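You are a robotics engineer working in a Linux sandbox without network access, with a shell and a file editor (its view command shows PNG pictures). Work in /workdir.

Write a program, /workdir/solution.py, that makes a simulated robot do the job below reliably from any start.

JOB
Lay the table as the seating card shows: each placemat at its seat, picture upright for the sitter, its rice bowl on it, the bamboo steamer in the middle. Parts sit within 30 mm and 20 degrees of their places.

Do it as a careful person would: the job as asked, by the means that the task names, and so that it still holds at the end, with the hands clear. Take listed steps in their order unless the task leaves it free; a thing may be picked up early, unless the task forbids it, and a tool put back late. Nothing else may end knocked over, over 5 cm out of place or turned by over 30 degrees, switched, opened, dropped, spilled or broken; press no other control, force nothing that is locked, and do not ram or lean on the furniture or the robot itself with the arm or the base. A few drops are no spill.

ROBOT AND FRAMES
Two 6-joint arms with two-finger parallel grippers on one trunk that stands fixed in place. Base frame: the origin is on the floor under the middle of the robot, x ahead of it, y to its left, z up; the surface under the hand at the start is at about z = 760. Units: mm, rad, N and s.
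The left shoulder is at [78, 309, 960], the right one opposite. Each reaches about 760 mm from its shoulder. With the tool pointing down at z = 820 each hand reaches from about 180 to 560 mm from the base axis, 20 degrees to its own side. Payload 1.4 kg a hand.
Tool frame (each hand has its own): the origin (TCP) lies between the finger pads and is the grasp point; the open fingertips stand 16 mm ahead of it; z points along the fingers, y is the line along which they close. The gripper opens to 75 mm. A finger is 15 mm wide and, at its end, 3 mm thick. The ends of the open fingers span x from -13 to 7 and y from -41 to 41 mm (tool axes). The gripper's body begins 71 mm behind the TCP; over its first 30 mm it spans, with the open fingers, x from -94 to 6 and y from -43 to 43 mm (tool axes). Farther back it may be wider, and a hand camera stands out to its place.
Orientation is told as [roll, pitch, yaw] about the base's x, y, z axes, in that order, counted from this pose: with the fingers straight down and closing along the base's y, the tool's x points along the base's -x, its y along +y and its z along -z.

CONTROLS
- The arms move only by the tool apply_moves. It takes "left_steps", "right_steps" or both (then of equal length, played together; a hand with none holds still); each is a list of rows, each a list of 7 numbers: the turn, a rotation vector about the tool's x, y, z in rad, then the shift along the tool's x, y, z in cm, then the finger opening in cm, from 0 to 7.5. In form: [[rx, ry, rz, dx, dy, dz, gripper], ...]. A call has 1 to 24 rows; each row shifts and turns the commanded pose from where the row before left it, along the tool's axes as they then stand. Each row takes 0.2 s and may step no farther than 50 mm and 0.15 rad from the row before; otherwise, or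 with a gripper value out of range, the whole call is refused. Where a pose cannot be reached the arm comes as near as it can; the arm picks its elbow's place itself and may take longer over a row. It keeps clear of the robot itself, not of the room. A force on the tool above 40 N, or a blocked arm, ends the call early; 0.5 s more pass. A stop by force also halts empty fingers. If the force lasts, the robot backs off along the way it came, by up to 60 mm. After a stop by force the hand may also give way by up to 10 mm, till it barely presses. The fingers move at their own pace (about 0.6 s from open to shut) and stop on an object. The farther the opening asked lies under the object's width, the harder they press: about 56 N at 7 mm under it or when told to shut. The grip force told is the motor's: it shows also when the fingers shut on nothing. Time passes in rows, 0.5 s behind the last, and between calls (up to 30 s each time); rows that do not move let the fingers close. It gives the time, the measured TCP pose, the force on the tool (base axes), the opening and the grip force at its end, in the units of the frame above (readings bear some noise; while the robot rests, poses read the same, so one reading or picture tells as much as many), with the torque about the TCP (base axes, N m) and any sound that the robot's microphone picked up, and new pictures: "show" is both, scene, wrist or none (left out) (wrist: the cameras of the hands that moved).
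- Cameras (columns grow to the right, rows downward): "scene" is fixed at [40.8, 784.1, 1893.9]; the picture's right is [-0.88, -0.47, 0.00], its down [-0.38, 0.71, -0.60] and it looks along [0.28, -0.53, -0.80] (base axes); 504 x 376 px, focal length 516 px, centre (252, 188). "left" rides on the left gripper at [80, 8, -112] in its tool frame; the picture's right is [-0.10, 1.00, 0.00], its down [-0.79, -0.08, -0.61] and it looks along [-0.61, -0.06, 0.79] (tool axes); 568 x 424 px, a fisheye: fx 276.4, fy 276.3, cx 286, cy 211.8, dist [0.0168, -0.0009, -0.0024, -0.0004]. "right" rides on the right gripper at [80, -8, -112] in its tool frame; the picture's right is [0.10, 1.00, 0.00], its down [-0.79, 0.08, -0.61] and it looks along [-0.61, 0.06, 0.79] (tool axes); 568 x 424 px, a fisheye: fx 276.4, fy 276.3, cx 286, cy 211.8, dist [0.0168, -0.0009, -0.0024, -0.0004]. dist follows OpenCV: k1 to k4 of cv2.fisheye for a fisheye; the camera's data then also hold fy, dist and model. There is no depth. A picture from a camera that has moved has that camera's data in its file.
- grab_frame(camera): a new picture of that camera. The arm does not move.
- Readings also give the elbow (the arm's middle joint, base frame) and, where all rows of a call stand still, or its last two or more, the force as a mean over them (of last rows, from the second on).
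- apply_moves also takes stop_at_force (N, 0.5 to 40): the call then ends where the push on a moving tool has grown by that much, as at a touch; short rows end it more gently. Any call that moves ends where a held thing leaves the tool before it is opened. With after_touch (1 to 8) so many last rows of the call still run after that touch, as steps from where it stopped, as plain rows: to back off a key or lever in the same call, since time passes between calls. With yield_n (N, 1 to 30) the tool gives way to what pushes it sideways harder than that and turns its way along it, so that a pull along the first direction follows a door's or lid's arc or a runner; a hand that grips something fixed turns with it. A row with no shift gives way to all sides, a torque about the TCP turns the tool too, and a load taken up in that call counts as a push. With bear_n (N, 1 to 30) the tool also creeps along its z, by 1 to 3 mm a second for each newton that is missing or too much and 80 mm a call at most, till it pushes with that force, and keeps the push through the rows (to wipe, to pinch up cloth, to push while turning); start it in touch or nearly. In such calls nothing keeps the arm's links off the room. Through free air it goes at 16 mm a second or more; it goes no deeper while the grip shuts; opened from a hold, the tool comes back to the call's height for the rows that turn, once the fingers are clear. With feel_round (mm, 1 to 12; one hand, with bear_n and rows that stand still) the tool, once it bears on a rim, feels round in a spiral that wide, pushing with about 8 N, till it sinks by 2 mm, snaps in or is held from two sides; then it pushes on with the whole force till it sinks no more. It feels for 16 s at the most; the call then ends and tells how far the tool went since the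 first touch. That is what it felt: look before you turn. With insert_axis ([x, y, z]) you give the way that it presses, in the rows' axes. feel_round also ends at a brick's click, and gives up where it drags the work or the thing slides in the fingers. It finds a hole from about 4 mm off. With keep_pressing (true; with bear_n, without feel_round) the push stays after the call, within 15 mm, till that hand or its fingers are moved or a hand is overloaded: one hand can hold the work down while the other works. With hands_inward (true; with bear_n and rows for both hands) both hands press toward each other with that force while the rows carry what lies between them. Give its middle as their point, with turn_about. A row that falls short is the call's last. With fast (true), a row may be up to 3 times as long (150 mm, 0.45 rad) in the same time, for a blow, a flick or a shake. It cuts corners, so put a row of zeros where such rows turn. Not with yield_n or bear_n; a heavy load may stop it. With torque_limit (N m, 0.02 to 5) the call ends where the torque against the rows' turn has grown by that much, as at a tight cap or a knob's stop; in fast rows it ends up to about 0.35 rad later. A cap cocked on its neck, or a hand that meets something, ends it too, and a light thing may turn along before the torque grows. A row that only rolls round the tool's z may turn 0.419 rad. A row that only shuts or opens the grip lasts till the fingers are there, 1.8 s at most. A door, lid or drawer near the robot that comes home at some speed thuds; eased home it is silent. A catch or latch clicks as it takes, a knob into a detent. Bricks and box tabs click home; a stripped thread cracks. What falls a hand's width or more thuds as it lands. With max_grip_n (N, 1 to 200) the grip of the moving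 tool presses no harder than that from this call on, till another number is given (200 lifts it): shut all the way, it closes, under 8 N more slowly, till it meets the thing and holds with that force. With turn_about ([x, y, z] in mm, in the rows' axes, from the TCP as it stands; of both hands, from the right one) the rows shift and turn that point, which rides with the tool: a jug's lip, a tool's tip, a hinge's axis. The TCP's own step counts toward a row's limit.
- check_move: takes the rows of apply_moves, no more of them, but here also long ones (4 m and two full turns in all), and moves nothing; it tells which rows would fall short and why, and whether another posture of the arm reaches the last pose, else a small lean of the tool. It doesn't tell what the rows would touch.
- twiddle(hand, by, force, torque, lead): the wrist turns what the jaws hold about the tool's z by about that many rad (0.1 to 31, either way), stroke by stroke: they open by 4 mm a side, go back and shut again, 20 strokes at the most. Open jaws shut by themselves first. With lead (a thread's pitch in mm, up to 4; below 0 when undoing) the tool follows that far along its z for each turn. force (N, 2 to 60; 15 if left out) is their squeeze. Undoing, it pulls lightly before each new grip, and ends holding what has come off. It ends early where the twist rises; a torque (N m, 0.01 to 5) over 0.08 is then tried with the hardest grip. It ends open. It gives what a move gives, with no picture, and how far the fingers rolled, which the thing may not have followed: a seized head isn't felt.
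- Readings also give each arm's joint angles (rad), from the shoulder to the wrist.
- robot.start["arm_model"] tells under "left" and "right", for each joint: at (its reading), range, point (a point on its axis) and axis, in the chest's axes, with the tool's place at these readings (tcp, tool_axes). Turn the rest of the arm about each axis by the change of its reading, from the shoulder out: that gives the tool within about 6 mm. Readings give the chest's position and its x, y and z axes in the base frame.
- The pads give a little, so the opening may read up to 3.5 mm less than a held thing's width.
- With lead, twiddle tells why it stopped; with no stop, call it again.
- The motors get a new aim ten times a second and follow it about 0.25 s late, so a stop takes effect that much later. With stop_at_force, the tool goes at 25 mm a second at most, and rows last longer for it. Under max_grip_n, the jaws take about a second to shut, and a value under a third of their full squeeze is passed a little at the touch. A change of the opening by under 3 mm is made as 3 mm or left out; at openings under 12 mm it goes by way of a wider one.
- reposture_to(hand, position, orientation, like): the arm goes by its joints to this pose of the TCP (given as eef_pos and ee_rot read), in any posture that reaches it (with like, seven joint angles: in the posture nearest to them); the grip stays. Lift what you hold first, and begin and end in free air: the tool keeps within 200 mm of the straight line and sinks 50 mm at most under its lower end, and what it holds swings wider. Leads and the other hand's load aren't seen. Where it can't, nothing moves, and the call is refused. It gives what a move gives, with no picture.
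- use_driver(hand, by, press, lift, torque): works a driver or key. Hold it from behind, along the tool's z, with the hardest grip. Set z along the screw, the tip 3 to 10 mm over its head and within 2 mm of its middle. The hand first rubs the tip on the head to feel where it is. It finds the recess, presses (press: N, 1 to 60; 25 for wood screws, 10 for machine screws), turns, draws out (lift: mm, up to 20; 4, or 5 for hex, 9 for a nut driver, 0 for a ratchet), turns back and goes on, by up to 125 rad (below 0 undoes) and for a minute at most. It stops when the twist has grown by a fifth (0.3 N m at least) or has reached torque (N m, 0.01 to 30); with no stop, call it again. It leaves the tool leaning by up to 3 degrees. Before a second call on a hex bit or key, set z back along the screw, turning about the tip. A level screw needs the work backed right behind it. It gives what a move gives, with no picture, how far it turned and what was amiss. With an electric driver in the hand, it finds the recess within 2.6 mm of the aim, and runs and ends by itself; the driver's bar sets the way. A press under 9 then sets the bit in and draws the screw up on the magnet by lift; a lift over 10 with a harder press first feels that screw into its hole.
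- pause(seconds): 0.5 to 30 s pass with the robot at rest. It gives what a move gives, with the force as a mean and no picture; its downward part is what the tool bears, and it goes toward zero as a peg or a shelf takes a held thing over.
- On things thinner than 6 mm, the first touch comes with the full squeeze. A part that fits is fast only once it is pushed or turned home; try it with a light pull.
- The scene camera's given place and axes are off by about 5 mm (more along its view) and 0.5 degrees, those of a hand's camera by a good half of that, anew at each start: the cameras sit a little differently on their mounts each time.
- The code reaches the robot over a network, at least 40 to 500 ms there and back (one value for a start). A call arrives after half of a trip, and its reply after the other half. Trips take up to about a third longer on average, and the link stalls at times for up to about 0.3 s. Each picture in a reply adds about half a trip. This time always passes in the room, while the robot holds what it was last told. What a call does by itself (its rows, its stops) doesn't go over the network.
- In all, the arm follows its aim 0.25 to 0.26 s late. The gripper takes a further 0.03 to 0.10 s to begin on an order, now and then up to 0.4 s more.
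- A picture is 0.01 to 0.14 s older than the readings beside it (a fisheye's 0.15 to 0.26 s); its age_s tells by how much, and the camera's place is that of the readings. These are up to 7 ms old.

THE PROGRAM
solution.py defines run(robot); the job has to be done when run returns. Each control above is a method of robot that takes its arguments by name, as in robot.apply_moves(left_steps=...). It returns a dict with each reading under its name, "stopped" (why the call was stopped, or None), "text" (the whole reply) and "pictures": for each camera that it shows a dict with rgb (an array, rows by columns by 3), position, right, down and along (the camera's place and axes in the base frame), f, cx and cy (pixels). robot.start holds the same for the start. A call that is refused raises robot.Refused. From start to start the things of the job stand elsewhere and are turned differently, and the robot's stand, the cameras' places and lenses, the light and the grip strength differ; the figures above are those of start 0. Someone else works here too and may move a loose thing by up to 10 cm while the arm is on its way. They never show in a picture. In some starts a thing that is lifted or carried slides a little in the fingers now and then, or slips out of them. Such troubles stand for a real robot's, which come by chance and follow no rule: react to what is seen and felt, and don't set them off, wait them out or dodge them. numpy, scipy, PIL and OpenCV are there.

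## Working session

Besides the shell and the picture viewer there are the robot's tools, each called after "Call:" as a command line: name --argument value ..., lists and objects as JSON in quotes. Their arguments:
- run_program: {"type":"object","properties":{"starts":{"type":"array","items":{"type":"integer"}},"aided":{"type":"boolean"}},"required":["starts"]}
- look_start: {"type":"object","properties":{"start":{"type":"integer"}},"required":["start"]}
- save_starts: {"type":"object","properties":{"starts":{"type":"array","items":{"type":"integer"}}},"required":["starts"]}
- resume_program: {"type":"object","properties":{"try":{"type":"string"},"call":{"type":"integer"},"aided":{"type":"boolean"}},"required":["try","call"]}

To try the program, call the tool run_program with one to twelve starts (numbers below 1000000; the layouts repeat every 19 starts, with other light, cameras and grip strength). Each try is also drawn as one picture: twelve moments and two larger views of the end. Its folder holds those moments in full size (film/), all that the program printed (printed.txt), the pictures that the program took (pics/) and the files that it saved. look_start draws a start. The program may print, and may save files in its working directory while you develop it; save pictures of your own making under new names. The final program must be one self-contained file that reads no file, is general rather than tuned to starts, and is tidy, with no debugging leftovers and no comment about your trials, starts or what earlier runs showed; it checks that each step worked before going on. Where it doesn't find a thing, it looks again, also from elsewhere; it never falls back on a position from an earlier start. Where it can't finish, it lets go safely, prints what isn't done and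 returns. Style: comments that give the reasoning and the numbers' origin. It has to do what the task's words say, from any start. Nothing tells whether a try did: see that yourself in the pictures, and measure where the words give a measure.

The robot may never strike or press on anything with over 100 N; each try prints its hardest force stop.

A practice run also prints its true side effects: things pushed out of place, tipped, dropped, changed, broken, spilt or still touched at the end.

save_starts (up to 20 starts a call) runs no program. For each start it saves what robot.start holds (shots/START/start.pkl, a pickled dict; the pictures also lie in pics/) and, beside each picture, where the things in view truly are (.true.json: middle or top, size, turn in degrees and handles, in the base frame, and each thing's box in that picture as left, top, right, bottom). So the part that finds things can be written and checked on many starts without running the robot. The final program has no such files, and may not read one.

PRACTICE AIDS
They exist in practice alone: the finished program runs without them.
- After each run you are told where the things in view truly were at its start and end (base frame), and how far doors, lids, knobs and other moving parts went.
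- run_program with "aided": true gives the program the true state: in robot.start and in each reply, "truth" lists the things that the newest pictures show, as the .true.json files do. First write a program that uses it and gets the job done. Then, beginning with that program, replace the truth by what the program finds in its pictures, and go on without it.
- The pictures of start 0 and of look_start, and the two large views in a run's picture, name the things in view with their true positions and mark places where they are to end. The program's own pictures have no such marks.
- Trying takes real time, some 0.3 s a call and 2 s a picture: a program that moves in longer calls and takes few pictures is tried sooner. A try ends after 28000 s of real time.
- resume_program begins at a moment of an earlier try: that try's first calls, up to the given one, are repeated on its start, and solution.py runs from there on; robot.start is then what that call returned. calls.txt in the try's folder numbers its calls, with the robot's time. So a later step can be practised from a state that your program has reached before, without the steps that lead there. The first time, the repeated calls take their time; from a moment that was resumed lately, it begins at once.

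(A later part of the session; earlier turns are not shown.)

```bash
cd /workdir; cat dev/src/p4_arm.py dev/src/p5_scene.py dev/src/p7_look.py
```

```text
# ---------------------------------------------------------------- the arms

# Measures from the arm model: axis of the first joint, upper arm, forearm, wrist link, and wrist to TCP.
SHOULDER_X, SHOULDER_Y, SHOULDER_Z, SHOULDER_OUT = 60.0, 300.0, 960.0, 20.0
UPPER_ARM, FOREARM, WRIST_LINK, HAND_Z, HAND_X = 264.0, 252.3, 73.9, 166.4, 44.2
LEAST_BEND = 0.64                # nearer to full stretch the arm's force reading runs wild
TIP = 16.0                       # the fingertips stand this far ahead of the TCP
DOWN = np.diag([-1.0, 1.0, -1.0])


def shoulder(hand):
    return np.array([SHOULDER_X, SHOULDER_Y * SIDE[hand]])


def dot(a, b):
    return (a * b).sum(-1)


def about(axis, angle):
    angle = np.asarray(angle, float)
    return turn(angle.reshape(-1, 1) * np.eye(3)[axis]).reshape(angle.shape + (3, 3))


def pointing(azimuth, tilt, roll):
    """Tool axes with the fingers swung outward from straight down by tilt, and rolled about themselves."""
    return about(2, azimuth) @ about(1, -np.asarray(tilt)) @ DOWN @ about(2, roll)


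def posture_of(hand, pos, rot):
    """Azimuth, shoulder lift, elbow bend, wrist pitch, sway and roll for poses of the TCP."""
    x, z = rot[..., 0], rot[..., 2]
    wrist = pos - HAND_Z * z - HAND_X * x - at_height(shoulder(hand), SHOULDER_Z)
    azimuth = bearing(wrist)
    out = at_height(towards(azimuth), 0.0)
    across = np.cross(UP, out)
    pitch = np.arctan2(dot(z, out), z[..., 2]) % (2 * np.pi)
    link = np.sin(pitch)[..., None] * out + np.cos(pitch)[..., None] * UP
    unrolled = np.cross(across, link)
    roll = np.arctan2(dot(np.cross(unrolled, x), z), dot(unrolled, x))
    end = wrist - WRIST_LINK * link
    far, high = dot(end, out) - SHOULDER_OUT, end[..., 2]
    bend = np.arccos(np.clip((far ** 2 + high ** 2 - UPPER_ARM ** 2 - FOREARM ** 2) / (2 * UPPER_ARM * FOREARM), -1, 1))
    lift = np.arctan2(far, high) - np.arctan2(FOREARM * np.sin(bend), UPPER_ARM + FOREARM * np.cos(bend))
    return np.stack([azimuth, lift, bend, pitch, np.arcsin(np.clip(dot(z, across), -1, 1)), roll], -1)


def pose_of(hand, posture):
    azimuth, lift, bend, pitch, sway, roll = np.moveaxis(posture, -1, 0)
    far = SHOULDER_OUT + UPPER_ARM * np.sin(lift) + FOREARM * np.sin(lift + bend) + WRIST_LINK * np.sin(pitch)
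    high = SHOULDER_Z + UPPER_ARM * np.cos(lift) + FOREARM * np.cos(lift + bend) + WRIST_LINK * np.cos(pitch)
    rot = about(2, azimuth) @ about(1, pitch) @ about(0, -sway) @ about(2, roll)
    wrist = at_height(shoulder(hand) + far[..., None] * towards(azimuth), high)
    return wrist + HAND_Z * rot[..., 2] + HAND_X * rot[..., 0], rot


def reaches(hand, pos, rot):
    """Whether the joints allow these poses, with 0.07 rad to spare."""
    azimuth, lift, bend, pitch, sway, roll = np.moveaxis(posture_of(hand, pos, rot), -1, 0)
    return ((bend > LEAST_BEND) & (bend < 2.6) & (np.abs(pitch - lift - bend - 0.24) < 1.47)
            & (np.abs(sway) < 1.0) & (np.abs(roll) < 1.99) & (np.abs(azimuth) < 1.45))


def hand_points(opening):
    """Points on the outside of the hand, in tool axes."""
    points = []
    # Each finger widens from its tip: (height above the tip, front edge, thickness).
    for height, front, thick in ((0, -13, 3), (20, -32, 10), (40, -54, 18), (58, -78, 26), (75, -94, 32)):
        points += [(x, side * (opening / 2 + thick), TIP - height)
                   for x in (front, (front + 7) / 2, 7) for side in (-1, 1)]
    points += [(x, y, z) for x in (-94, -44, 6) for y in (-50, 0, 50) for z in (-68, -101)]      # body
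    points += [(x, y, z) for x in (45, 75, 105) for y in (-22, 22) for z in (-100, -135)]        # camera
    points += [(-44 + x, y, z) for x, y in ((-35, 0), (35, 0), (0, -35), (0, 35)) for z in (-140, -190)]
    return np.array(points, float)


class Hindered(Exception):
    """A move was cut short."""


class Arm:
    """Keeps track of the commanded pose, from which every row counts, and turns paths into rows."""

    def __init__(self, robot, hand):
        self.robot, self.hand = robot, hand
        self.opening = 75.0
        self.holding = False
        self.bias = np.zeros(6)      # of its camera's pose, see View
        self.read(robot.start)
        self.aim = self.pos, self.rot

    def read(self, reply):
        self.pos = np.array(reply[self.hand + "_eef_pos"], float)
        self.rot = Rotation.from_euler("xyz", reply[self.hand + "_ee_rot"]).as_matrix() @ DOWN
        self.width = reply[self.hand + "_width"]
        self.force = np.array(reply[self.hand + "_wrist_force"], float)

    @property
    def tip(self):
        return self.pos + TIP * self.rot[:, 2]

    def send(self, rows, **options):
        for first in range(0, len(rows), 24):
            reply = self.robot.apply_moves(**{self.hand + "_steps": rows[first:first + 24]}, **options)
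            self.read(reply)
            if reply["stopped"] or "out of reach" in reply["text"]:
                DBG("  HINDERED", reply["text"].replace("\n", " ")[-260:], posture_of(self.hand, *self.aim) * 57.3)
                self.aim = self.pos, self.rot
                raise Hindered(f"{self.hand} arm: {reply['stopped'] or 'out of reach'}")

    def follow(self, positions, rotations, pace, rest=0, **options):
        """Go through these poses at no more than pace mm a row, then stand still for some rows."""
        pos, rot = self.aim
        rows = []
        for next_pos, next_rot in zip(positions, rotations):
            swing = Rotation.from_matrix(rot.T @ next_rot).as_rotvec()
            count = int(np.ceil(max(norm(next_pos - pos) / pace, norm(swing) / 0.145, 1e-6)))
            step = (next_pos - pos) / count
            for _ in range(count):
                rows.append([*(swing / count), *(rot.T @ step / 10), self.opening / 10])
                rot = rot @ turn(swing / count)
            pos = next_pos
        self.aim = pos, rot
        self.send(rows + [[0.0] * 6 + [self.opening / 10]] * rest, **options)

    def move(self, pose, pace):
        self.follow([pose[0]], [pose[1]], pace)

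    def shift(self, by, pace, rest=0):
        self.follow([self.aim[0] + by], [self.aim[1]], pace, rest)

    def grip(self, opening, **options):
        self.opening = opening
        self.send([[0.0] * 6 + [opening / 10]], **options)

    def travel(self, goal, opening):
        """Go through free air by the joints: every pose on that way can be reached if both ends can."""
        self.opening = opening
        first, last = posture_of(self.hand, *self.aim), posture_of(self.hand, *goal)
        pos, rot = pose_of(self.hand, np.linspace(first, last, 200))
        swing = Rotation.from_matrix(rot[:-1].transpose(0, 2, 1) @ rot[1:]).magnitude()
        rows = np.r_[0, np.cumsum(np.maximum(norm(np.diff(pos, axis=0)) / 36, swing / 0.135))]
        picks = np.searchsorted(rows, np.linspace(0, rows[-1], int(rows[-1]) + 2)[1:] - 1e-9)
        self.follow(pos[picks], rot[picks], 45, rest=1)


# ---------------------------------------------------------------- the map of the table

def segment_distance(xy, a, b):
    share = np.clip(dot(xy - a, b - a) / (dot(b - a, b - a) + 1e-9), 0, 1)
    return norm(xy - a - share[..., None] * (b - a))


def resample(points, step):
    along = np.r_[0, np.cumsum(norm(np.diff(points, axis=0)))]
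    marks = np.linspace(0, along[-1], int(along[-1] / step) + 2)
    return np.stack([np.interp(marks, along, points[:, i]) for i in (0, 1)], -1)


def card_gap(foot, xy):
    """The distance from the card's footprint, given the left and right end of its front edge."""
    left, right = foot
    local = spin(xy - (left + right) / 2, np.pi / 2 - bearing(left - right)) - (CARD_DEPTH / 2, 0)
    beyond = np.abs(local) - (CARD_DEPTH / 2, norm(left - right) / 2)
    return norm(np.maximum(beyond, 0)) + np.minimum(beyond.max(-1), 0)


class Scene:
    """Where things stand, and where there is room."""

    def __init__(self, table, card_foot, seats, middle):
        self.table, self.card_foot, self.seats, self.middle = table, card_foot, seats, middle
        self.things = []
        axes = [np.arange(-half + 50, half - 49, 10.0) for half in table.size / 2]
        self.grid = table.to_base(np.stack(np.meshgrid(*axes, indexing="ij"), -1))

    def all(self, *kinds, but=()):
        return [t for t in self.things if t.kind in kinds and t not in but]

    def tall(self, but=()):
        return self.all("bowl", "steamer", but=but)

    def covered(self, mat):
        return any(mat in other.below for other in self.all("mat"))

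    def card_gap(self, xy):
        return card_gap(self.card_foot, xy)

    def place_of(self, seat):
        """Where a seat's mat is to lie: up to 20 mm off the seat if the card stands that near."""
        spots = seat.xy + np.arange(0, 21, 2.0)[:, None, None] * towards(np.arange(0, 6.28, 0.2))
        spots = spots.reshape(-1, 2)
        return spots[np.minimum(self.card_gap(spots) - MAT_R, 4).round(1).argmax()]

    def room(self, xy, radius, others=()):
        """The least gap between a disc at xy and the table's edge, the card or these things."""
        gap = np.minimum(self.table.margin(xy), self.card_gap(xy))
        for other in others:
            gap = np.minimum(gap, norm(xy - other.xy) - other.radius)
        return gap - radius

    def headroom(self, pos, rot, opening, but=(), card=True):
        """The least gap between a hand at these poses and anything that stands up."""
        points = pos[..., None, :] + hand_points(opening) @ np.swapaxes(rot, -1, -2)
        xy, z = points[..., :2], points[..., 2]
        gap = np.maximum(xy[..., 0] - PLATE_X, z - PLATE_Z)
        if card:
            gap = np.minimum(gap, np.maximum(self.card_gap(xy), z - TOP - CARD_H))
        for hand in SIDE:
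            gap = np.minimum(gap, norm(xy - shoulder(hand)) - 60)
        for thing in self.tall(but):
            gap = np.minimum(gap, np.maximum(norm(xy - thing.xy) - thing.radius, z - TOP - MAT_H - thing.height))
        return gap.min(-1)

    def in_the_way(self, thing):
        """The things that a thing must go round: a carried one passes over the mats."""
        return self.all(*SIZES, but=[thing] + thing.below) if thing.kind == "mat" else self.tall([thing])

    def ways_from(self, thing):
        """Cheapest ways over the grid. Tight places cost more, and going through other things very much."""
        room = self.room(self.grid, thing.radius, self.in_the_way(thing))
        cost = 1 + 2 * np.clip(1 - room / 25, 0, 1) ** 2 + np.where(room < 0, 5 - 2 * room, 0)
        cost = (cost + 1000 * (self.room(self.grid, thing.radius) < 0)).ravel()
        index = np.arange(cost.size).reshape(room.shape)
        links = [(index[:, :-1], index[:, 1:]), (index[:-1], index[1:]),
                 (index[:-1, :-1], index[1:, 1:]), (index[:-1, 1:], index[1:, :-1])]
        a, b = (np.concatenate([link[i].ravel() for link in links]) for i in (0, 1))
        cells = self.grid.reshape(-1, 2)
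        graph = coo_matrix((norm(cells[a] - cells[b]) * (cost[a] + cost[b]) / 2, (a, b)), (cost.size,) * 2)
        return dijkstra(graph, directed=False, indices=norm(cells - thing.xy).argmin(), return_predecessors=True)

    def route(self, thing, goal):
        """A way of few straight legs to the goal, in 10 mm steps, and the things that block it."""
        cells, others = self.grid.reshape(-1, 2), self.in_the_way(thing)
        before = self.ways_from(thing)[1]
        chain = [norm(cells - goal).argmin()]
        while before[chain[-1]] >= 0:
            chain.append(before[chain[-1]])
        points = np.array([thing.xy, *cells[chain[-2:0:-1]], goal])
        room = np.minimum(self.room(points, thing.radius, others), 18)
        corners = [0]
        while corners[-1] < len(points) - 1:
            i = corners[-1]
            for j in range(len(points) - 1, i, -1):
                leg = np.linspace(points[i], points[j], j - i + 1)
                if (self.room(leg, thing.radius, others) >= room[i:j + 1] - 3).all():
                    break
            corners.append(j)
        path = resample(points[corners], 10)
        gaps = [norm(path - other.xy) - other.radius - thing.radius for other in others]
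        return path, [other for other, gap in zip(others, gaps)
                      if gap[-1] < -4 or gap.min() < min(gap[0], 0) - 4]

    def lane_gap(self, xy, radius, seats=None):
        """The gap to the lanes along which the mats go, from the middle of the table to the seats."""
        return np.min([segment_distance(xy, self.middle, seat.xy) for seat in seats or self.seats], 0) - MAT_R - radius


def parking_layouts(thing, cells, room, toll, taken, standing, depth):
    """Ways to park a thing on one of the cells, cheapest first: (cost, [(thing, spot), ...]).

    Things still standing may be moved in their turn, depth times over; those in taken have their spots.
    """
    gaps = [norm(cells - xy) - other.radius - thing.radius for other, xy in taken + [(t, t.xy) for t in standing]]
    gaps = np.reshape(gaps, (-1, len(cells)))
    own = 200 + toll + 0.2 * norm(cells - thing.xy) - np.minimum(room - thing.radius, 40)
    own += (2 * np.maximum(30 - gaps, 0) * (gaps >= 12)).sum(0)
    fixed = gaps[:len(taken)] if depth else gaps
    guess = np.where((room > thing.radius + 8) & (fixed >= 12).all(0), own + 250 * (gaps < 12).sum(0), np.inf)
    layouts = []
    for _ in range((1, 6, 24)[depth]):
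        best = guess.argmin()
        if np.isinf(guess[best]):
            break
        guess[norm(cells - cells[best]) < 25] = np.inf
        crowded = [t for t, gap in zip(standing, gaps[len(taken):, best]) if gap < 12]
        cost, moves = own[best], [(thing, cells[best])]
        for other in crowded:
            rest = [t for t in standing if t not in crowded and t not in dict(moves)]
            extra, more = (parking_layouts(other, cells, room, toll, taken + moves, rest, depth - 1) + [(np.inf, [])])[0]
            cost, moves = cost + extra, moves + more
        if cost < np.inf:
            layouts.append((cost, moves))
    return sorted(layouts, key=lambda layout: layout[0])

# ---------------------------------------------------------------- looking

CAMERA = np.array([80.0, 0.0, -112.0])     # the camera's place in tool axes
FREE_VIEW = 0.22                           # the fingers leave the view free around this angle off their axis


def look_pose(hand, xy):
    """A pose from which the camera sees xy from 330 mm above the table, clear of the fingers."""
    far, azimuth = norm(xy - shoulder(hand)), np.clip(bearing(xy - shoulder(hand)), -1.2, 1.2)
    for out in np.arange(np.clip(far - 100, 170, 350), 150, -15):
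        rot = pointing(azimuth, max(np.arctan2(far - out, 330) - FREE_VIEW, 0.03), 0.0)
        pos = at_height(shoulder(hand) + out * towards(azimuth), TOP + 330) - rot @ CAMERA
        if reaches(hand, pos, rot):
            break
    return pos, rot


def card_pose(hand, face, distance):
    """A pose from which the camera looks nearly level at a point on the card's face."""
    azimuth, dip = bearing(face[:2] - shoulder(hand)), 0.25
    rot = pointing(azimuth, QUARTER - dip - FREE_VIEW, 0.0)
    return face - distance * at_height(np.cos(dip) * towards(azimuth), -np.sin(dip)) - rot @ CAMERA, rot


def rest_pose(hand):
    return look_pose(hand, shoulder(hand) + 330 * towards(0.3 * SIDE[hand]))
```

```bash
cd /workdir; cat dev/src/p6_acts.py
```

```text
# ---------------------------------------------------------------- work with the fingertips

TILTS = np.arange(0.0, 0.66, 0.05)
FARTHEST = 645.0                 # from the shoulder's axis, at the greatest of these tilts


def tip_pose(hand, xy, z, tilt, roll):
    """The pose that puts the shut fingertips at xy, leaning in the plane of the arm."""
    rot = pointing(bearing(xy - shoulder(hand)), tilt, roll)
    return at_height(xy, z) - TIP * rot[..., 2], rot


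def raised(hand, pose, by):
    """The pose lifted, and drawn in as far as the arm needs it."""
    pos, rot = pose
    inward = at_height(unit(shoulder(hand) - pos[:2]), 0.0)
    trials = pos + by * UP + np.arange(0, 80, 4.0)[:, None] * inward
    return trials[reaches(hand, trials, rot).argmax()], rot


def touch_down(arm, pose):
    """Set the shut fingers lightly on the surface that the pose names."""
    arm.travel(raised(arm.hand, pose, 85), 0)
    arm.aim = arm.pos, arm.rot
    arm.move(raised(arm.hand, pose, 16), 20)
    arm.move((pose[0] - 7 * UP, pose[1]), 3.5)       # under 20 mm a second the touch is soft


def lift_off(arm):
    """Take the sideways pull out of the soft arm first, or it would flick the mat as it rises."""
    pos, rot = arm.pos, arm.aim[1]
    arm.follow([at_height(pos[:2], arm.aim[0][2]), pos + 10 * UP], [rot, rot], 8)
    arm.move(raised(arm.hand, arm.aim, 75), 30)


def drag(arm, path, tilt, rolls, level, depth):
    """Slide the fingertips along a path, commanded depth mm under the mat's top (about 0.35 N a mm).

    The soft arm trails its command by some centimetres, so every few points
    the command is set ahead by as much as the fingertips trailed.
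    """
    touch_down(arm, tip_pose(arm.hand, path[0], TOP + level * MAT_H, tilt, rolls[0]))
    arm.move(tip_pose(arm.hand, path[0], arm.tip[2] - depth, tilt, rolls[0]), 5)
    course = bearing(np.gradient(path, axis=0))
    lead = min(1.2 * depth, 0.6 * norm(path[-1] - path[0])) * towards(course[0])
    for first in range(1, len(path), 5):
        part = slice(first, first + 5)
        leads = np.array([spin(lead, angle - course[first - 1]) for angle in course[part]])
        arm.follow(*tip_pose(arm.hand, path[part] + leads, arm.tip[2] - depth, tilt, rolls[part]), 20)
        DBG("  slide err", path[part][-1] - arm.tip[:2], "lead", leads[-1], "z", round(arm.tip[2]))
        lead = leads[-1] + 0.8 * (path[part][-1] - arm.tip[:2])
        lead *= min(1, 45 / (norm(lead) + 1e-9))
    for _ in range(2):
        short = path[-1] - arm.tip[:2]
        if not 3 < norm(short) < 25:
            break
        arm.shift(at_height(short, 0.0), 8)
    lift_off(arm)


def plan_slide(scene, path, twist=0.0):
    """How the fingertips can slide along a path while they turn by twist: (cost, hand, tilt, rolls) or None."""
    options = []
    for hand in SIDE:
        out = path - shoulder(hand)
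        if norm(out).max() > FARTHEST:
            continue
        rolls = bearing(out) - np.linspace(0, twist, len(path))
        rolls = rolls - (rolls.max() + rolls.min()) / 2 + np.linspace(-1.5, 1.5, 7)[:, None]
        some = np.unique(np.r_[0:len(path):3, len(path) - 1])
        able = reaches(hand, *tip_pose(hand, path[some], TOP + 8, TILTS[:, None, None], rolls[:, some])).all(-1)
        for i in np.flatnonzero(able.any(0)):
            tilt = TILTS[able[:, i].argmax()]
            gap = scene.headroom(*tip_pose(hand, path[some], TOP, tilt, rolls[i, some]), 0).min()
            if gap > 10:
                options.append((40 * tilt + norm(out).mean() / 50 - min(gap, 35), hand, tilt, rolls[i]))
    return min(options, key=lambda option: option[0]) if options else None


def follow_mat(path, presses, twists, gain):
    """Where the fingertips must go for a mat to follow a path, and how far the mat turns on the way.

    A mat can't be twisted on the spot. But pressed near its rim (presses: from its middle) and dragged,
    it swings round behind the fingers, the more so if these turn the same way (twists: rad a mm).
    The rates and the 7 % of slip are as measured.
    """
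    fingers, turns = [path[0] + presses], [np.zeros(len(presses))]
    for step, middle in zip(np.diff(path, axis=0), path[1:]):
        weight = np.minimum(norm(presses) / 76, 1.1) ** 3
        hold = 0.1 + 0.33 * weight
        swing = gain * (0.0054 * weight * dot(spin(unit(presses), QUARTER), step) + hold * twists * norm(step)) / (1 + hold)
        swept = spin(presses, QUARTER) * swing[:, None]
        presses = presses * np.cos(swing)[:, None] + swept + 0.07 * (step + swept)
        fingers.append(middle + presses)
        turns.append(turns[-1] + swing)
    return np.stack(fingers, 1), np.stack(turns, 1)


def plan_drag(scene, path, askew):
    """The drag that takes a mat farthest along a path and turns it most nearly by askew.

    Gives (points of the path covered, turn, fingertip path, hand, tilt, rolls) or None.
    """
    rho, angle, twists = (grid.ravel() for grid in np.meshgrid(
        [0, 15, 35, 52, 64, 75], np.arange(0, 6.28, np.pi / 12), np.linspace(-0.014, 0.014, 15)))
    keep = (rho > 0) | (angle == 0)
    presses, twists = (rho[:, None] * towards(angle))[keep], twists[keep]
    way = path[:48]
    along = np.r_[0, np.cumsum(norm(np.diff(path, axis=0)))]
    fingers, turns = follow_mat(way, presses, twists, 1.0)
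    doubt = np.abs(follow_mat(way, presses, twists, 1.3)[1] - turns)
    doubt += 0.12 * (norm(presses)[:, None] / 76) ** 2
    far = np.min([np.maximum.accumulate(norm(fingers - shoulder(hand)), 1) for hand in SIDE], 0)
    left, spare = np.abs(askew - turns), along[-1] - along[:len(way)]
    cost = (0.3 * spare + (spare > 1) * np.maximum(110 - along[:len(way)] / 2, 40) + 300 * np.maximum(left - spare / 300, 0) + 60 * left + 120 * doubt
            + 1500 * np.abs(twists)[:, None] + 0.1 * np.maximum(far - 480, 0))
    cuts = np.unique(np.r_[len(way) - 1, np.arange(6, len(way) - 4, 5)])
    possible = ((far < FARTHEST) & (np.maximum.accumulate(norm(fingers - way), 1) < 81)
                & (np.abs(twists[:, None] * along[:len(way)]) < 2.4))
    cost = np.where(possible, cost, np.inf)[:, cuts]
    best = None
    for flat in cost.ravel().argsort()[:250]:
        i, cut = flat // len(cuts), cuts[flat % len(cuts)]
        if not cost.flat[flat] < (best[0] + 15 if best else np.inf):
            break
        how = plan_slide(scene, fingers[i, :cut + 1], twists[i] * along[cut])
        if how and (not best or cost.flat[flat] + how[0] < best[0]):
            best = (cost.flat[flat] + how[0], cut + 1, turns[i, cut], fingers[i, :cut + 1], *how[1:])
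    return best and best[1:]


def plan_nudge(scene, mat, direction):
    """A hand and tool axes with which the opening fingers push the mat this way, or None."""
    spots = mat.xy - np.array([[55.0], [MAT_R + 10]]) * towards(direction)
    for tilt in TILTS[TILTS <= 0.5]:
        for hand in sorted(SIDE, key=lambda h: norm(spots[1] - shoulder(h))):
            for yaw in (direction - QUARTER, direction + QUARTER):
                for rot in (pointing(yaw, tilt, 0.0), pointing(yaw, -tilt, 0.0)):
                    pos = at_height(spots, TOP + 10) - TIP * rot[:, 2]
                    if reaches(hand, pos, rot).all() and scene.headroom(pos, rot, 75).min() > 10:
                        return hand, rot
    return None


def nudge(arm, mat, direction, rot, sink):
    """Push the top mat of a stack by itself.

    Only an arm at rest holds its height to a millimetre. So the fingers feel the mat's top,
    hover beside its rim, sink mm lower, and push it by opening.
    """
    along = towards(direction)
    touch_down(arm, (at_height(mat.xy - 55 * along, TOP + 2 * MAT_H) - TIP * rot[:, 2], rot))
    level = arm.tip[2] - sink
    arm.shift(14 * UP, 7)
    spot = mat.xy - (MAT_R + 10) * along
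    arm.shift(at_height(spot - arm.tip[:2], 0.0), 12)
    arm.shift(at_height(spot - arm.tip[:2], 0.0), 12)
    for _ in range(12):
        off = level - arm.tip[2]
        DBG("  hover", round(-off, 1), arm.tip[:2] - spot, np.degrees(Rotation.from_matrix(arm.rot @ rot.T).as_rotvec()))
        if abs(off) < 0.6:
            break
        arm.shift(np.clip(0.8 * off, -3, 3) * UP, 3, rest=1)
    for opening in (25, 50, 75):
        arm.grip(opening)
        DBG("  open", round(arm.tip[2] - level, 1), arm.tip[:2] - spot)
    arm.move(raised(arm.hand, arm.aim, 80), 25)


CARD_SPREAD = 180.0              # the card's weight rests on the corners of its foot, this far from its middle


def plan_card_push(scene, seat, home):
    """A push on the card's face, by the corner nearest to the seat: (fingertip path, hand, tilt, roll) or None.

    A pushed thing both yields and turns, in the ratio that the spread of its footing sets.
    Of the pushes that keep its middle near its first place (home), take the least that frees the seat.
    """
    foot = scene.card_foot
    across = unit(foot[0] - foot[1])
    back = spin(across, -QUARTER)
    middle = foot.mean(0) + CARD_DEPTH / 2 * back
    spot = foot.mean(0) + np.sign((seat.xy - middle) @ across) * (norm(foot[0] - foot[1]) / 2 - 22) * across + 9 * back
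    lever = spot - middle
    trials = []
    for slant in np.linspace(-0.55, 0.55, 7):
        for length in range(8, 100, 4):
            push = length * spin(back, slant)
            shift = (CARD_SPREAD ** 2 * push + lever * (lever @ push)) / (CARD_SPREAD ** 2 + lever @ lever)
            angle = (lever[0] * shift[1] - lever[1] * shift[0]) / CARD_SPREAD ** 2
            gap = card_gap(middle + shift + spin(foot - middle, angle), seat.xy) - MAT_R
            strayed = norm(middle + shift - home)
            if strayed < 43:
                trials.append((4 * max(-gap - 3, 0) + strayed, gap, length, slant))
    if not trials or min(trials)[1] < scene.card_gap(seat.xy) - MAT_R + 4:
        return None
    _, _, length, slant = min(trials)
    length = length if length < 35 else 0.7 * length       # most of the way, then look again
    path = np.array([spot - 30 * back, spot, spot + length * spin(back, slant)])
    hand = min(SIDE, key=lambda h: norm(spot - shoulder(h)))
    for tilt in np.arange(0.7, 1.15, 0.1):
        pose = tip_pose(hand, path, TOP + 25, tilt, QUARTER)
        if reaches(hand, *pose).all():
            return path, hand, tilt, QUARTER
    return None


def push_card(arm, path, tilt, roll):
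    start, touch, end = zip(*tip_pose(arm.hand, path, TOP + 25, tilt, roll))
    arm.travel(raised(arm.hand, start, 70), 0)
    arm.aim = arm.pos, arm.rot
    arm.move(start, 12)
    arm.shift(start[0] - arm.pos, 8, rest=1)
    offset = arm.aim[0] - arm.pos
    arm.follow([touch[0] + offset, end[0] + offset], [touch[1], end[1]], 4, rest=1)
    DBG("  card push short by", end[0] - arm.pos)
    arm.shift(np.clip(end[0] - arm.pos, -15, 15), 4, rest=1)
    DBG("  card push short by", end[0] - arm.pos)
    arm.move((start[0] + offset, start[1]), 15)
    arm.move(raised(arm.hand, start, 70), 25)


# ---------------------------------------------------------------- carrying by the rim

# Distance of the grasp from the middle, its height, the flare of the wall, and the opening.
RIM = {"bowl": (52.0, 48.0, 0.30, 48.0), "steamer": (84.0, 44.0, 0.0, 30.0)}
SWINGS = np.linspace(-1.9, 1.9, 21)


def rim_pose(hand, kind, xy, rise, side, swing, extra):
    """The fingers astride the rim, which lies on this side of the tool; extra lean gains reach."""
    reach, height, flare, _ = RIM[kind]
    yaw = bearing(xy - shoulder(hand)) + swing
    inward = side * towards(yaw + QUARTER)
    pos = at_height(xy - inward * (reach + height * np.asarray(extra))[..., None], TOP + height + rise)
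    return pos, about(2, yaw) @ DOWN @ about(0, -side * (flare + extra))


def plan_carry(scene, thing, path, rise):
    """The best arm and grasp for carrying a thing along a path: (hand, side, swings, extra leans) or None."""
    options = []
    share = np.linspace(0, 1, len(path))
    pairs = np.stack(np.indices((len(SWINGS),) * 2), -1).reshape(-1, 2)
    between = pairs[:, :1] + share * (pairs[:, 1:] - pairs[:, :1])
    rises = np.r_[0, np.full(len(path) - 2, rise), 0][:, None]
    for hand in SIDE:
        for side in (1, -1):
            extra = np.full((len(path), len(SWINGS)), np.nan)
            for lean in np.arange(0.3 if thing.kind == "bowl" else 0.15, -0.01, -0.05):
                pose = rim_pose(hand, thing.kind, path[:, None], rise + 15, side, SWINGS, np.full(extra.shape, lean))
                extra[reaches(hand, *pose)] = lean
            pose = rim_pose(hand, thing.kind, path[:, None], rises, side, SWINGS, np.nan_to_num(extra))
            gap = scene.headroom(*pose, RIM[thing.kind][3], [thing])
            merit = np.where(np.isnan(extra) | (gap < 8), -1e4, np.minimum(gap, 35) - 100 * np.nan_to_num(extra))
            steps = np.arange(len(path))
            on_way = np.minimum(merit[steps, np.floor(between).astype(int)], merit[steps, np.ceil(between).astype(int)])
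            total = (on_way.min(1) + on_way[:, 0] + on_way[:, -1] - 0.5 * np.abs(pairs[:, 0] - pairs[:, 1])
                     - 2 * np.abs(SWINGS[pairs]).max(1))
            best = total.argmax()
            if on_way[best].min() > -1e3:
                leans = np.maximum(extra[steps, np.floor(between[best]).astype(int)],
                                   extra[steps, np.ceil(between[best]).astype(int)])
                options.append((total[best], hand, side, np.interp(between[best], np.arange(len(SWINGS)), SWINGS), leans))
    return max(options, key=lambda option: option[0])[1:] if options else None


def clear_of_rim(hand, pose, by=75):
    """The pose drawn back along the fingers."""
    pos, rot = pose
    return raised(hand, (pos - 30 * rot[:, 2], rot), by - 30)


def carry(arm, thing, path, rise, floors, side, swings, leans, still_there):
    """Take a thing by its rim and carry it low, so that a slip does no harm."""
    kind, opening = thing.kind, RIM[thing.kind][3]
    grasp = rim_pose(arm.hand, kind, path[0], floors[0], side, swings[0], leans[0])
    if not still_there(clear_of_rim(arm.hand, grasp)):
        raise Hindered(f"the {kind} is no longer where it was seen")
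    arm.aim, arm.opening = (arm.pos, arm.rot), opening
    above = grasp[0] - 38 * grasp[1][:, 2]
    arm.follow([above], [grasp[1]], 12, rest=1)
    arm.shift(above - arm.pos, 10)
    arm.shift(38 * grasp[1][:, 2], 5)
    if arm.pos[2] - grasp[0][2] > 8:
        raise Hindered(f"the fingers met something above the {kind}'s rim")
    arm.grip(0, max_grip_n=4)                       # too little to dent a bun
    DBG("  grasp", arm.pos - grasp[0], "width", arm.width)
    if not 1.2 < arm.width < 22:
        arm.grip(opening, max_grip_n=200)
        raise Hindered(f"the fingers missed the {kind}'s rim")
    arm.grip(0, max_grip_n=200)
    arm.holding = True
    offset = arm.aim[0] - arm.pos
    pos, rot = rim_pose(arm.hand, kind, path, rise, side, swings, leans + 0.06)     # the load bends it back
    arm.move((pos[0] + offset, rot[0]), 6)
    sag = max(pos[0, 2] - arm.pos[2], 0) * UP
    arm.follow(pos + offset + sag, rot, 22, rest=1)
    DBG("  carried", arm.pos - pos[-1], "sag", sag[2], "width", arm.width)
    goal = rim_pose(arm.hand, kind, path[-1], floors[1], side, swings[-1], leans[-1])
    drift = at_height((arm.aim[0] - arm.pos)[:2], 0.0)
    arm.move((goal[0] + drift + sag + 8 * UP, rot[-1]), 6)
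    arm.move((goal[0] + drift - 2 * UP, rot[-1]), 3)
    DBG("  set", arm.pos - goal[0], "width", arm.width)
    let_go(arm, opening)


def let_go(arm, opening):
    arm.holding = False
    arm.grip(opening * 0.8)
    arm.move((arm.aim[0] - 35 * arm.rot[:, 2], arm.aim[1]), 9)
    arm.move(raised(arm.hand, arm.aim, 45), 25)
```

```bash
cd /workdir; cat dev/src/p8_job.py; cat dev/aided.py
```

```text
# ---------------------------------------------------------------- the job

# The task allows 30 mm and 20 degrees. Aim well inside that, and don't redo what has once passed
# unless it is later seen to be near the limit.
NEAR, STILL_NEAR = 12.0, 20.0
STRAIGHT, STILL_STRAIGHT = np.radians(11), np.radians(15)
MOST_STEPS = 55


class Step:
    """One action: what it handles, with which hand, and where to look afterwards."""

    def __init__(self, label, thing, hand, act, end):
        self.label, self.thing, self.hand, self.act, self.end = label, thing, hand, act, end


class Job:
    def __init__(self, robot):
        self.robot = robot
        self.arms = {hand: Arm(robot, hand) for hand in SIDE}
        self.busy = set(SIDE)        # hands that are not at rest
        self.scene = None
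        self.sink = 2.0              # how far under a mat's top the fingertips hover to push it alone
        self.overhang = 22.0         # how far beyond the mats below a press must lie to pull the top one alone

    # ------------------------------------------------------------ looking

    def use(self, hand):
        """Get the other arm out of the way."""
        for other in self.busy - {hand}:
            self.arms[other].travel(rest_pose(other), 75)
        self.busy = {hand}
        return self.arms[hand]

    def picture(self, hand, pose):
        arm = self.use(hand)
        arm.travel(pose, 75)
        return View(self.robot.grab_frame(camera=hand)["pictures"][hand], hand, arm.pos)

    def look(self, xy, hand=None):
        hand = hand or min(SIDE, key=lambda h: norm(xy - shoulder(h)) - 100 * (h in self.busy))
        view = self.picture(hand, look_pose(hand, xy))
        fit_views([view], self.scene.table)
        self.note(view)

    # ------------------------------------------------------------ what is left to do

    def mat_off(self, mat):
        return norm(mat.xy - self.scene.place_of(mat.seat)), abs(wrap(mat.seat.heading - mat.heading))

    def laid(self, mat):
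        if mat.seat is None or mat.below or self.scene.covered(mat):
            return False
        away, askew = self.mat_off(mat)
        mat.done = away < (STILL_NEAR if mat.done else NEAR) and askew < (STILL_STRAIGHT if mat.done else STRAIGHT)
        return mat.done

    def stands_at(self, thing, xy):
        thing.done = norm(thing.xy - xy) < (STILL_NEAR if thing.done else NEAR)
        return thing.done

    def bowl_places(self):
        """Each seat's bowl and its place: of the bowls of the right colour, those with the shortest ways."""
        scene = self.scene
        bowls = scene.all("bowl")
        places = [(seat.xy + scene.place_of(seat)) / 2 for seat in scene.seats]
        cost = [[np.sqrt(norm(bowl.xy - xy)) + 100 * (bowl.colour != seat.colour) for bowl in bowls]
                for seat, xy in zip(scene.seats, places)]
        return [(bowls[j], places[i]) for i, j in zip(*linear_sum_assignment(cost))]

    def to_do(self):
        """Steps that would bring the job forward, the most urgent first; None where one can't be planned."""
        scene = self.scene
        mats = [mat for mat in scene.all("mat") if not self.laid(mat)]
        if mats:
            yield from self.mat_steps(mats)
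            return
        # Far places first, so that nothing is carried past what already stands; the steamer comes last.
        places = sorted(self.bowl_places(), key=lambda pair: -pair[1][0])
        places += [(steamer, scene.middle) for steamer in scene.all("steamer")]
        places = [(thing, xy) for thing, xy in places if not self.stands_at(thing, xy)]
        for thing, xy in places:
            if scene.room(xy, thing.radius, scene.tall([thing])) > -8 and (thing.kind == "bowl" or len(places) == 1):
                yield self.bring(thing, xy)
        for thing, xy in places:
            for other in scene.tall([thing]):
                if scene.room(xy, thing.radius, [other]) < 25 and not other.done:
                    yield self.park(other)

    def mat_steps(self, mats):
        scene = self.scene
        laid = [mat.seat for mat in scene.all("mat") if mat not in mats]
        seats = [seat for seat in scene.seats if seat not in laid]
        for thing in scene.tall():
            if not thing.done and scene.lane_gap(thing.xy, thing.radius, seats) < -5:
                yield self.park(thing)
        for seat in seats:
            if scene.card_gap(seat.xy) - MAT_R < -10:
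                yield self.ease_card(seat)
        tops = [mat for mat in mats if mat.seat and not scene.covered(mat)]
        free = sorted((mat for mat in tops if not mat.below), key=lambda mat: -mat.seat.xy[0])
        routes = [scene.route(mat, scene.place_of(mat.seat)) for mat in free]
        for mat, (path, blockers) in zip(free, routes):
            if not blockers:
                yield self.deliver(mat, path)
        for mat in tops:
            if mat.below:
                yield self.peel(mat)
        for mat, (path, blockers) in zip(free, routes):
            for other in blockers:
                yield self.shove(other, path) if other.kind == "mat" else self.park(other, path)
        # Nothing could be planned: make room beside the mats.
        for mat in tops:
            for other in sorted(scene.tall(), key=lambda thing: norm(thing.xy - mat.xy))[:2]:
                if scene.room(mat.xy, MAT_R, [other]) < 90:
                    yield self.park(other, mat.xy[None], 100)

    # ------------------------------------------------------------ steps with mats

    def drag_step(self, label, mat, path, askew=0.0):
        how = plan_drag(self.scene, path, askew)
        if how is None:
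            return None
        count, turned, fingers, hand, tilt, rolls = how
        level = 1 + bool(mat.below)
        step = Step(label, mat, hand, lambda arm: drag(arm, fingers, tilt, rolls, level, 9 + 4 * level), path[count - 1])
        step.turned = turned
        step.info = f"turn {np.degrees(turned):.0f} press {fingers[0] - mat.xy} {norm(fingers[0] - mat.xy):.0f} tilt {tilt:.2f} rolls {rolls[[0, -1]]}"
        return step

    def deliver(self, mat, path):
        """Drag a free mat to its seat, turning it on the way; by a detour if the way is too short for that."""
        scene = self.scene
        askew = wrap(mat.seat.heading - mat.heading)
        step = self.drag_step("drag a mat to its seat", mat, path, askew)
        if step and abs(askew - step.turned) < 0.8 * STRAIGHT + norm(step.end - path[-1]) / 200:
            return step
        cells = scene.grid.reshape(-1, 2)
        out, back = scene.ways_from(mat)[0], norm(cells - path[-1])
        far = np.min([norm(cells - shoulder(hand)) for hand in SIDE], 0)
        cost = (np.abs(norm(cells - mat.xy) - min(20 + 150 * abs(askew), 150)) + 0.3 * (out + back)
                + 4 * np.maximum(25 - scene.room(cells, MAT_R, scene.in_the_way(mat)), 0) + 0.3 * np.maximum(far - 480, 0))
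        for _ in range(4):
            way, blockers = scene.route(mat, cells[cost.argmin()])
            detour = None if blockers else self.drag_step("turn a mat", mat, way, askew)
            if detour and detour.turned / askew > min(0.45, 0.35 / abs(askew)):
                return detour
            cost[norm(cells - way[-1]) < 45] = np.inf
        return step if len(path) > 3 else None

    def peel(self, mat):
        """Take the top mat off the ones below, which would follow it if it were pressed on top of them."""
        scene = self.scene
        others = scene.in_the_way(mat)
        options = []
        for direction in np.arange(0, 2 * np.pi, np.pi / 18):
            ahead = towards(direction)
            path = mat.xy + np.arange(0, 300, 10.0)[:, None] * ahead
            clear = np.min([norm(path - lower.xy) for lower in mat.below], 0) > 2 * MAT_R + 18
            path = path[:max(clear.argmax(), 3) + 1]
            room = scene.room(path[1:], MAT_R, others).min()
            presses = mat.xy + np.arange(20, 71, 10.0)[:, None] * ahead
            spare = np.min([norm(presses - lower.xy) for lower in mat.below], 0) - MAT_R - self.overhang
            cost = 10 * len(path) + 0.3 * norm(path[-1] - mat.seat.xy) - 2 * min(spare[-1], 25) - 3 * min(room, 25)
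            if spare[-1] < 0:
                # To nudge it, the fingers need room to open behind it.
                behind = mat.xy - np.arange(MAT_R + 10, MAT_R + 55, 10)[:, None] * ahead
                for other in scene.all("mat", but=[mat] + mat.below):
                    cost += (600 if other.below else 60) * (norm(behind - other.xy).min() < MAT_R + 16)
                cost -= 8 * spare[-1]
            if clear.any() and room > 0:
                press = presses[(spare > 20).argmax() if spare[-1] > 20 else -1]
                options.append((cost, direction, path, press + 1.15 * (path - mat.xy), spare[-1] > 0))
        for _, direction, path, fingers, overhangs in sorted(options, key=lambda option: option[0]):
            pull = plan_slide(scene, fingers)
            if pull and overhangs:
                _, hand, tilt, rolls = pull
                return Step("pull a mat off the pile", mat, hand,
                            lambda arm: drag(arm, fingers, tilt, rolls, 1.5, 17), path[-1])
            push = pull and plan_nudge(scene, mat, direction)
            if push:
                return Step("nudge a mat over the one below", mat, push[0],
                            lambda arm: nudge(arm, mat, direction, push[1], self.sink), path[2])
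        # No room to peel here: move the whole stack into the open.
        return self.shove(mat, np.array([other.xy for other in others]), 60) if len(mat.below) == 1 else None

    def learn(self, step, start, below):
        """Adapt the peeling to what the mats did."""
        moved = norm(step.thing.xy - start) > 7
        followed = any(norm(lower.xy - xy) > 12 for lower, xy in below)
        if step.label.startswith("nudge"):
            self.sink = np.clip(self.sink + (-0.8 if followed else 0 if moved else 0.8), 0.5, 5.5)
        elif step.label.startswith("pull") and followed:
            self.overhang = min(self.overhang + 12, 60)

    def shove(self, mat, path, gap=15):
        """Drag a mat, with what lies under it, away from a path."""
        scene = self.scene
        if scene.covered(mat):
            return None
        cells = scene.grid.reshape(-1, 2)
        room = np.minimum(scene.room(cells, MAT_R, scene.in_the_way(mat)),
                          norm(cells[:, None] - path).min(1) - 2 * MAT_R - gap + 10)
        far = np.min([norm(cells - shoulder(hand)) for hand in SIDE], 0)
        cost = scene.ways_from(mat)[0] + 20 * np.maximum(15 - room, 0) + 3 * np.maximum(far - 520, 0)
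        way, blockers = scene.route(mat, cells[cost.argmin()])
        return None if blockers or len(way) < 4 else self.drag_step("drag a mat aside", mat, way)

    def ease_card(self, seat):
        how = plan_card_push(self.scene, seat, self.card_home)
        if how is None:
            return None
        path, hand, tilt, roll = how
        pose = tip_pose(hand, path, TOP + 25, tilt, roll)
        if self.scene.headroom(*pose, 0, card=False).min() < 8:
            return None
        return Step("ease the card off a seat", None, hand, lambda arm: push_card(arm, path, tilt, roll), path[-1])

    # ------------------------------------------------------------ steps with bowls and the steamer

    def carry_step(self, label, thing, goal):
        """Carry low round the other things if there is a way, else over them."""
        scene = self.scene
        path, blockers = scene.route(thing, goal)
        floors = [MAT_H * (scene.room(xy, 25, scene.all("mat")) < 0) for xy in (thing.xy, goal)]
        low = [] if blockers else [(resample(path, 25), 22)]
        for way, rise in low + [(resample(np.array([thing.xy, goal]), 25), 90)]:
            how = plan_carry(scene, thing, way, rise)
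            if how:
                hand = how[0]
                return Step(label, thing, hand, lambda arm: carry(
                    arm, thing, way, rise, floors, *how[1:], lambda pose: self.still_there(thing, hand, pose)), goal)
        return None

    def bring(self, thing, goal):
        step = self.carry_step(f"carry a {thing.kind} to its place", thing, goal)
        if step:
            return step
        # Out of one arm's reach: hand it over by way of a spot that both arms reach.
        scene = self.scene
        cells = scene.grid.reshape(-1, 2)
        far = np.max([norm(cells - shoulder(hand)) for hand in SIDE], 0)
        spot = cells[(far + 20 * np.maximum(35 - scene.room(cells, thing.radius, scene.tall([thing])), 0)).argmin()]
        return self.carry_step(f"hand a {thing.kind} over", thing, spot) if norm(spot - thing.xy) > 60 else None

    def park(self, thing, avoid=None, gap=15):
        """Set a tall thing down off the lanes of the mats; shift its new neighbours first if need be."""
        scene = self.scene
        cells = scene.grid.reshape(-1, 2)
        room = np.minimum(scene.room(cells, 0, scene.all("mat")), scene.lane_gap(cells, 0))
        if avoid is not None:
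            room = np.minimum(room, norm(cells[:, None] - avoid).min(1) - MAT_R - gap + 10)
        far = np.min([norm(cells - shoulder(hand)) for hand in SIDE], 0)
        good = (room > BOWL_R + 8) & (far > 200) & (far < 560)
        layouts = parking_layouts(thing, cells[good], room[good], np.maximum(far[good] - 430, 0), [], scene.tall([thing]), 2)
        for _, moves in layouts[:4]:
            for other, spot in moves:
                if scene.room(spot, other.radius, scene.tall([other])) > 6:
                    step = self.carry_step(f"park a {other.kind}", other, spot)
                    if step:
                        return step
        return None

    # ------------------------------------------------------------ the loop

    def recover(self, arm):
        """After a move that was cut short: set down what is held, and rise."""
        for _ in range(3):
            try:
                if arm.holding and arm.width > 1.2:
                    arm.shift(min(TOP + 46 - arm.pos[2], 0) * UP, 3)
                if arm.holding:
                    let_go(arm, 48)
                arm.move(raised(arm.hand, arm.aim, max(TOP + 110 - arm.pos[2], 10)), 15)
                return
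            except Hindered:
                arm.width = 0

    def perform(self, step):
        thing = step.thing
        DBG("STEP", step.label, step.hand, self.name(thing), "to", step.end, getattr(step, "info", ""))
        before = thing and (thing.xy, [(lower, lower.xy) for lower in thing.below])
        arm = self.use(step.hand)
        try:
            step.act(arm)
        except Hindered as reason:
            print(f"Could not {step.label}: {reason}")
            if thing and thing.kind != "mat":
                step.end = arm.pos[:2] if arm.holding or norm(arm.pos[:2] - thing.xy) > 130 else thing.xy
            self.recover(arm)
        for other in self.scene.things:
            other.fresh = False
        if thing:
            thing.xy, thing.done = step.end, False
            self.look(0.7 * step.end + 0.3 * before[0], step.hand)
            self.learn(step, *before)
        else:
            self.look(step.end, step.hand)

    def work(self):
        self.survey()
        for _ in range(MOST_STEPS):
            step = next(filter(None, self.to_do()), None)
            stale = [thing for thing in ([step.thing] if step else self.scene.things) if thing and not thing.fresh]
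            if stale:
                self.look(stale[0].xy, step and step.hand)
                stale[0].fresh = True
            elif step:
                self.perform(step)
            else:
                break
        for hand in self.busy:
            self.arms[hand].travel(rest_pose(hand), 75)


def run(robot):
    Job(robot).work()
import pickle, time
np.set_printoptions(precision=1, suppress=True, linewidth=200)
LOG = []
def DBG(*a): print(*a)
PLAN = {"cat": (0, 245, -87, "white"), "rabbit": (-497, 11, -177, "green"), "dog": (497, 11, 3, "blue"),
        "pink": (-277, -142, 93, "white"), "brown": (277, -142, 93, "white")}
class Spy:
    def __init__(s, robot): s.r = robot; s.start = robot.start; s.Refused = robot.Refused; s.truth = robot.start.get('truth'); s.t = 0
    def apply_moves(s, **k):
        r = s.r.apply_moves(**k); s.t = r['time']; return r
    def grab_frame(s, camera):
        r = s.r.grab_frame(camera=camera); s.truth = r.get('truth'); s.last = r; return r
_picture = Job.picture
def picture(self, hand, pose):
    v = _picture(self, hand, pose)
    p = dict(self.robot.last['pictures'][hand]); p['rgb'] = cv2.imencode('.png', p['rgb'])[1]
    LOG.append(dict(tag='', hand=hand, pic=p, truth=self.robot.truth, pos=self.arms[hand].pos, t=self.robot.t,
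                    table=self.scene and self.scene.table.values))
    return v
Job.picture = picture
def name(self, t):
    if t is None: return 'card'
    return f"{t.seat.picture if t.seat else t.kind} {t.xy}" + (f" askew {np.degrees(wrap(t.seat.heading - t.heading)):.0f}" if t.seat else '') + f" t={self.robot.t:.0f}"
Job.name = name
def foot_of(t):
    c, a = np.array(t['centre'][:2]), np.radians(t['yaw'] + 90)
    return np.array([c - 62 * towards(a) + s * 170 * towards(a + QUARTER) for s in (1, -1)])
def note(self, view, truth=None):
    sc = self.scene
    for t in truth or self.robot.truth:
        xy = np.array(t['centre'][:2])
        if 'card' in t['name']:
            sc.card_foot = foot_of(t); continue
        kind = t['name'].split()[-1].replace('placemat', 'mat')
        if kind not in SIZES: continue
        same = sc.all(kind)
        if kind == 'mat':
            seat = next(s for s in sc.seats if s.picture == t['name'].split()[0])
            th = next((m for m in same if m.seat is seat), None)
        else:
            th = min(same, key=lambda m: norm(m.xy - xy)) if same else None
            if th and norm(th.xy - xy) > 60 and len(same) < (5 if kind == 'bowl' else 1): th = None
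        if th is None:
            th = Thing(kind, xy); sc.things.append(th)
        if norm(th.xy - xy) > 2.5 or (kind == 'mat' and th.heading is not None and abs(wrap(th.heading - np.radians(t['yaw'] + 90))) > 0.03):
            DBG('   seen', t['name'], 'off expected by', xy - th.xy, 'z', t['centre'][2], 'tilt', t['tilt'], '' if kind != 'mat' else f"turned {np.degrees(wrap(np.radians(t['yaw'] + 90) - th.heading)):.0f}")
        th.xy, th.fresh = xy, True
        if kind == 'mat': th.seat, th.heading, th.z = seat, np.radians(t['yaw'] + 90), t['centre'][2]
    for m in sc.all('mat'):
        m.below = [o for o in sc.all('mat') if o.z < m.z and norm(o.xy - m.xy) < 2 * MAT_R - 3]
Job.note = note
def still_there(self, thing, hand, pose):
    self.picture(hand, pose); LOG[-1]['tag'] = 'hover'
    return any(thing.kind in t['name'] and norm(np.array(t['centre'][:2]) - thing.xy) < 15 for t in self.robot.truth)
Job.still_there = still_there
def survey(self):
    st = self.robot.start
    views = [View(st['pictures']['scene'])] + [View(st['pictures'][h], h, self.arms[h].pos) for h in SIDE]
    truths = [st['truth']]
    for h in SIDE:
        for xy in ((480, 430 * SIDE[h]), (640, 0)):
            views.append(self.picture(h, look_pose(h, np.array(xy, float)))); truths.append(self.robot.truth)
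    table = fit_views(views, Table([535, 0, 0.0, *TABLE_SIZE]), np.array([100, 100, .2, 5, 5]))
    DBG('table', table.middle, np.degrees(table.yaw), table.size)
    seats = [Seat(table.to_base(np.array([-v, -u], float)), np.radians(y + 87) + table.yaw, c, n) for n, (u, v, y, c) in PLAN.items()]
    self.scene = sc = Scene(table, None, seats, table.to_base(np.array([-27., 0])))
    for t in truths: self.note(None, t)
    self.card_home = sc.card_foot.mean(0) + 62 * spin(unit(sc.card_foot[0] - sc.card_foot[1]), -QUARTER)
    bowls = sorted(sc.all('bowl'), key=lambda b: -b.xy[1])
    for b in bowls: b.colour = 'white'
    max(bowls[:3], key=lambda b: b.xy[1] - b.xy[0]).colour = 'green'; bowls[3].colour = 'blue'
    face = at_height(sc.card_foot.mean(0), TOP + 90)
    h = 'right'
    self.picture(h, card_pose(h, face, 330)); LOG[-1]['tag'] = 'card'
    self.look(sc.middle, h)
Job.survey = survey
def run(robot):
    job = Job(Spy(robot))
    try: job.work()
    finally:
        pickle.dump(LOG, open('log.pkl', 'wb'))
        sc = job.scene
        for m in sc.all('mat'): print('END', m.seat.picture, m.xy - m.seat.xy, round(np.degrees(wrap(m.heading - m.seat.heading))))
        for b, xy in job.bowl_places(): print('END bowl', b.colour, b.xy - xy)
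        print('END steamer', sc.all('steamer')[0].xy - sc.middle, 'time', job.robot.t)
```

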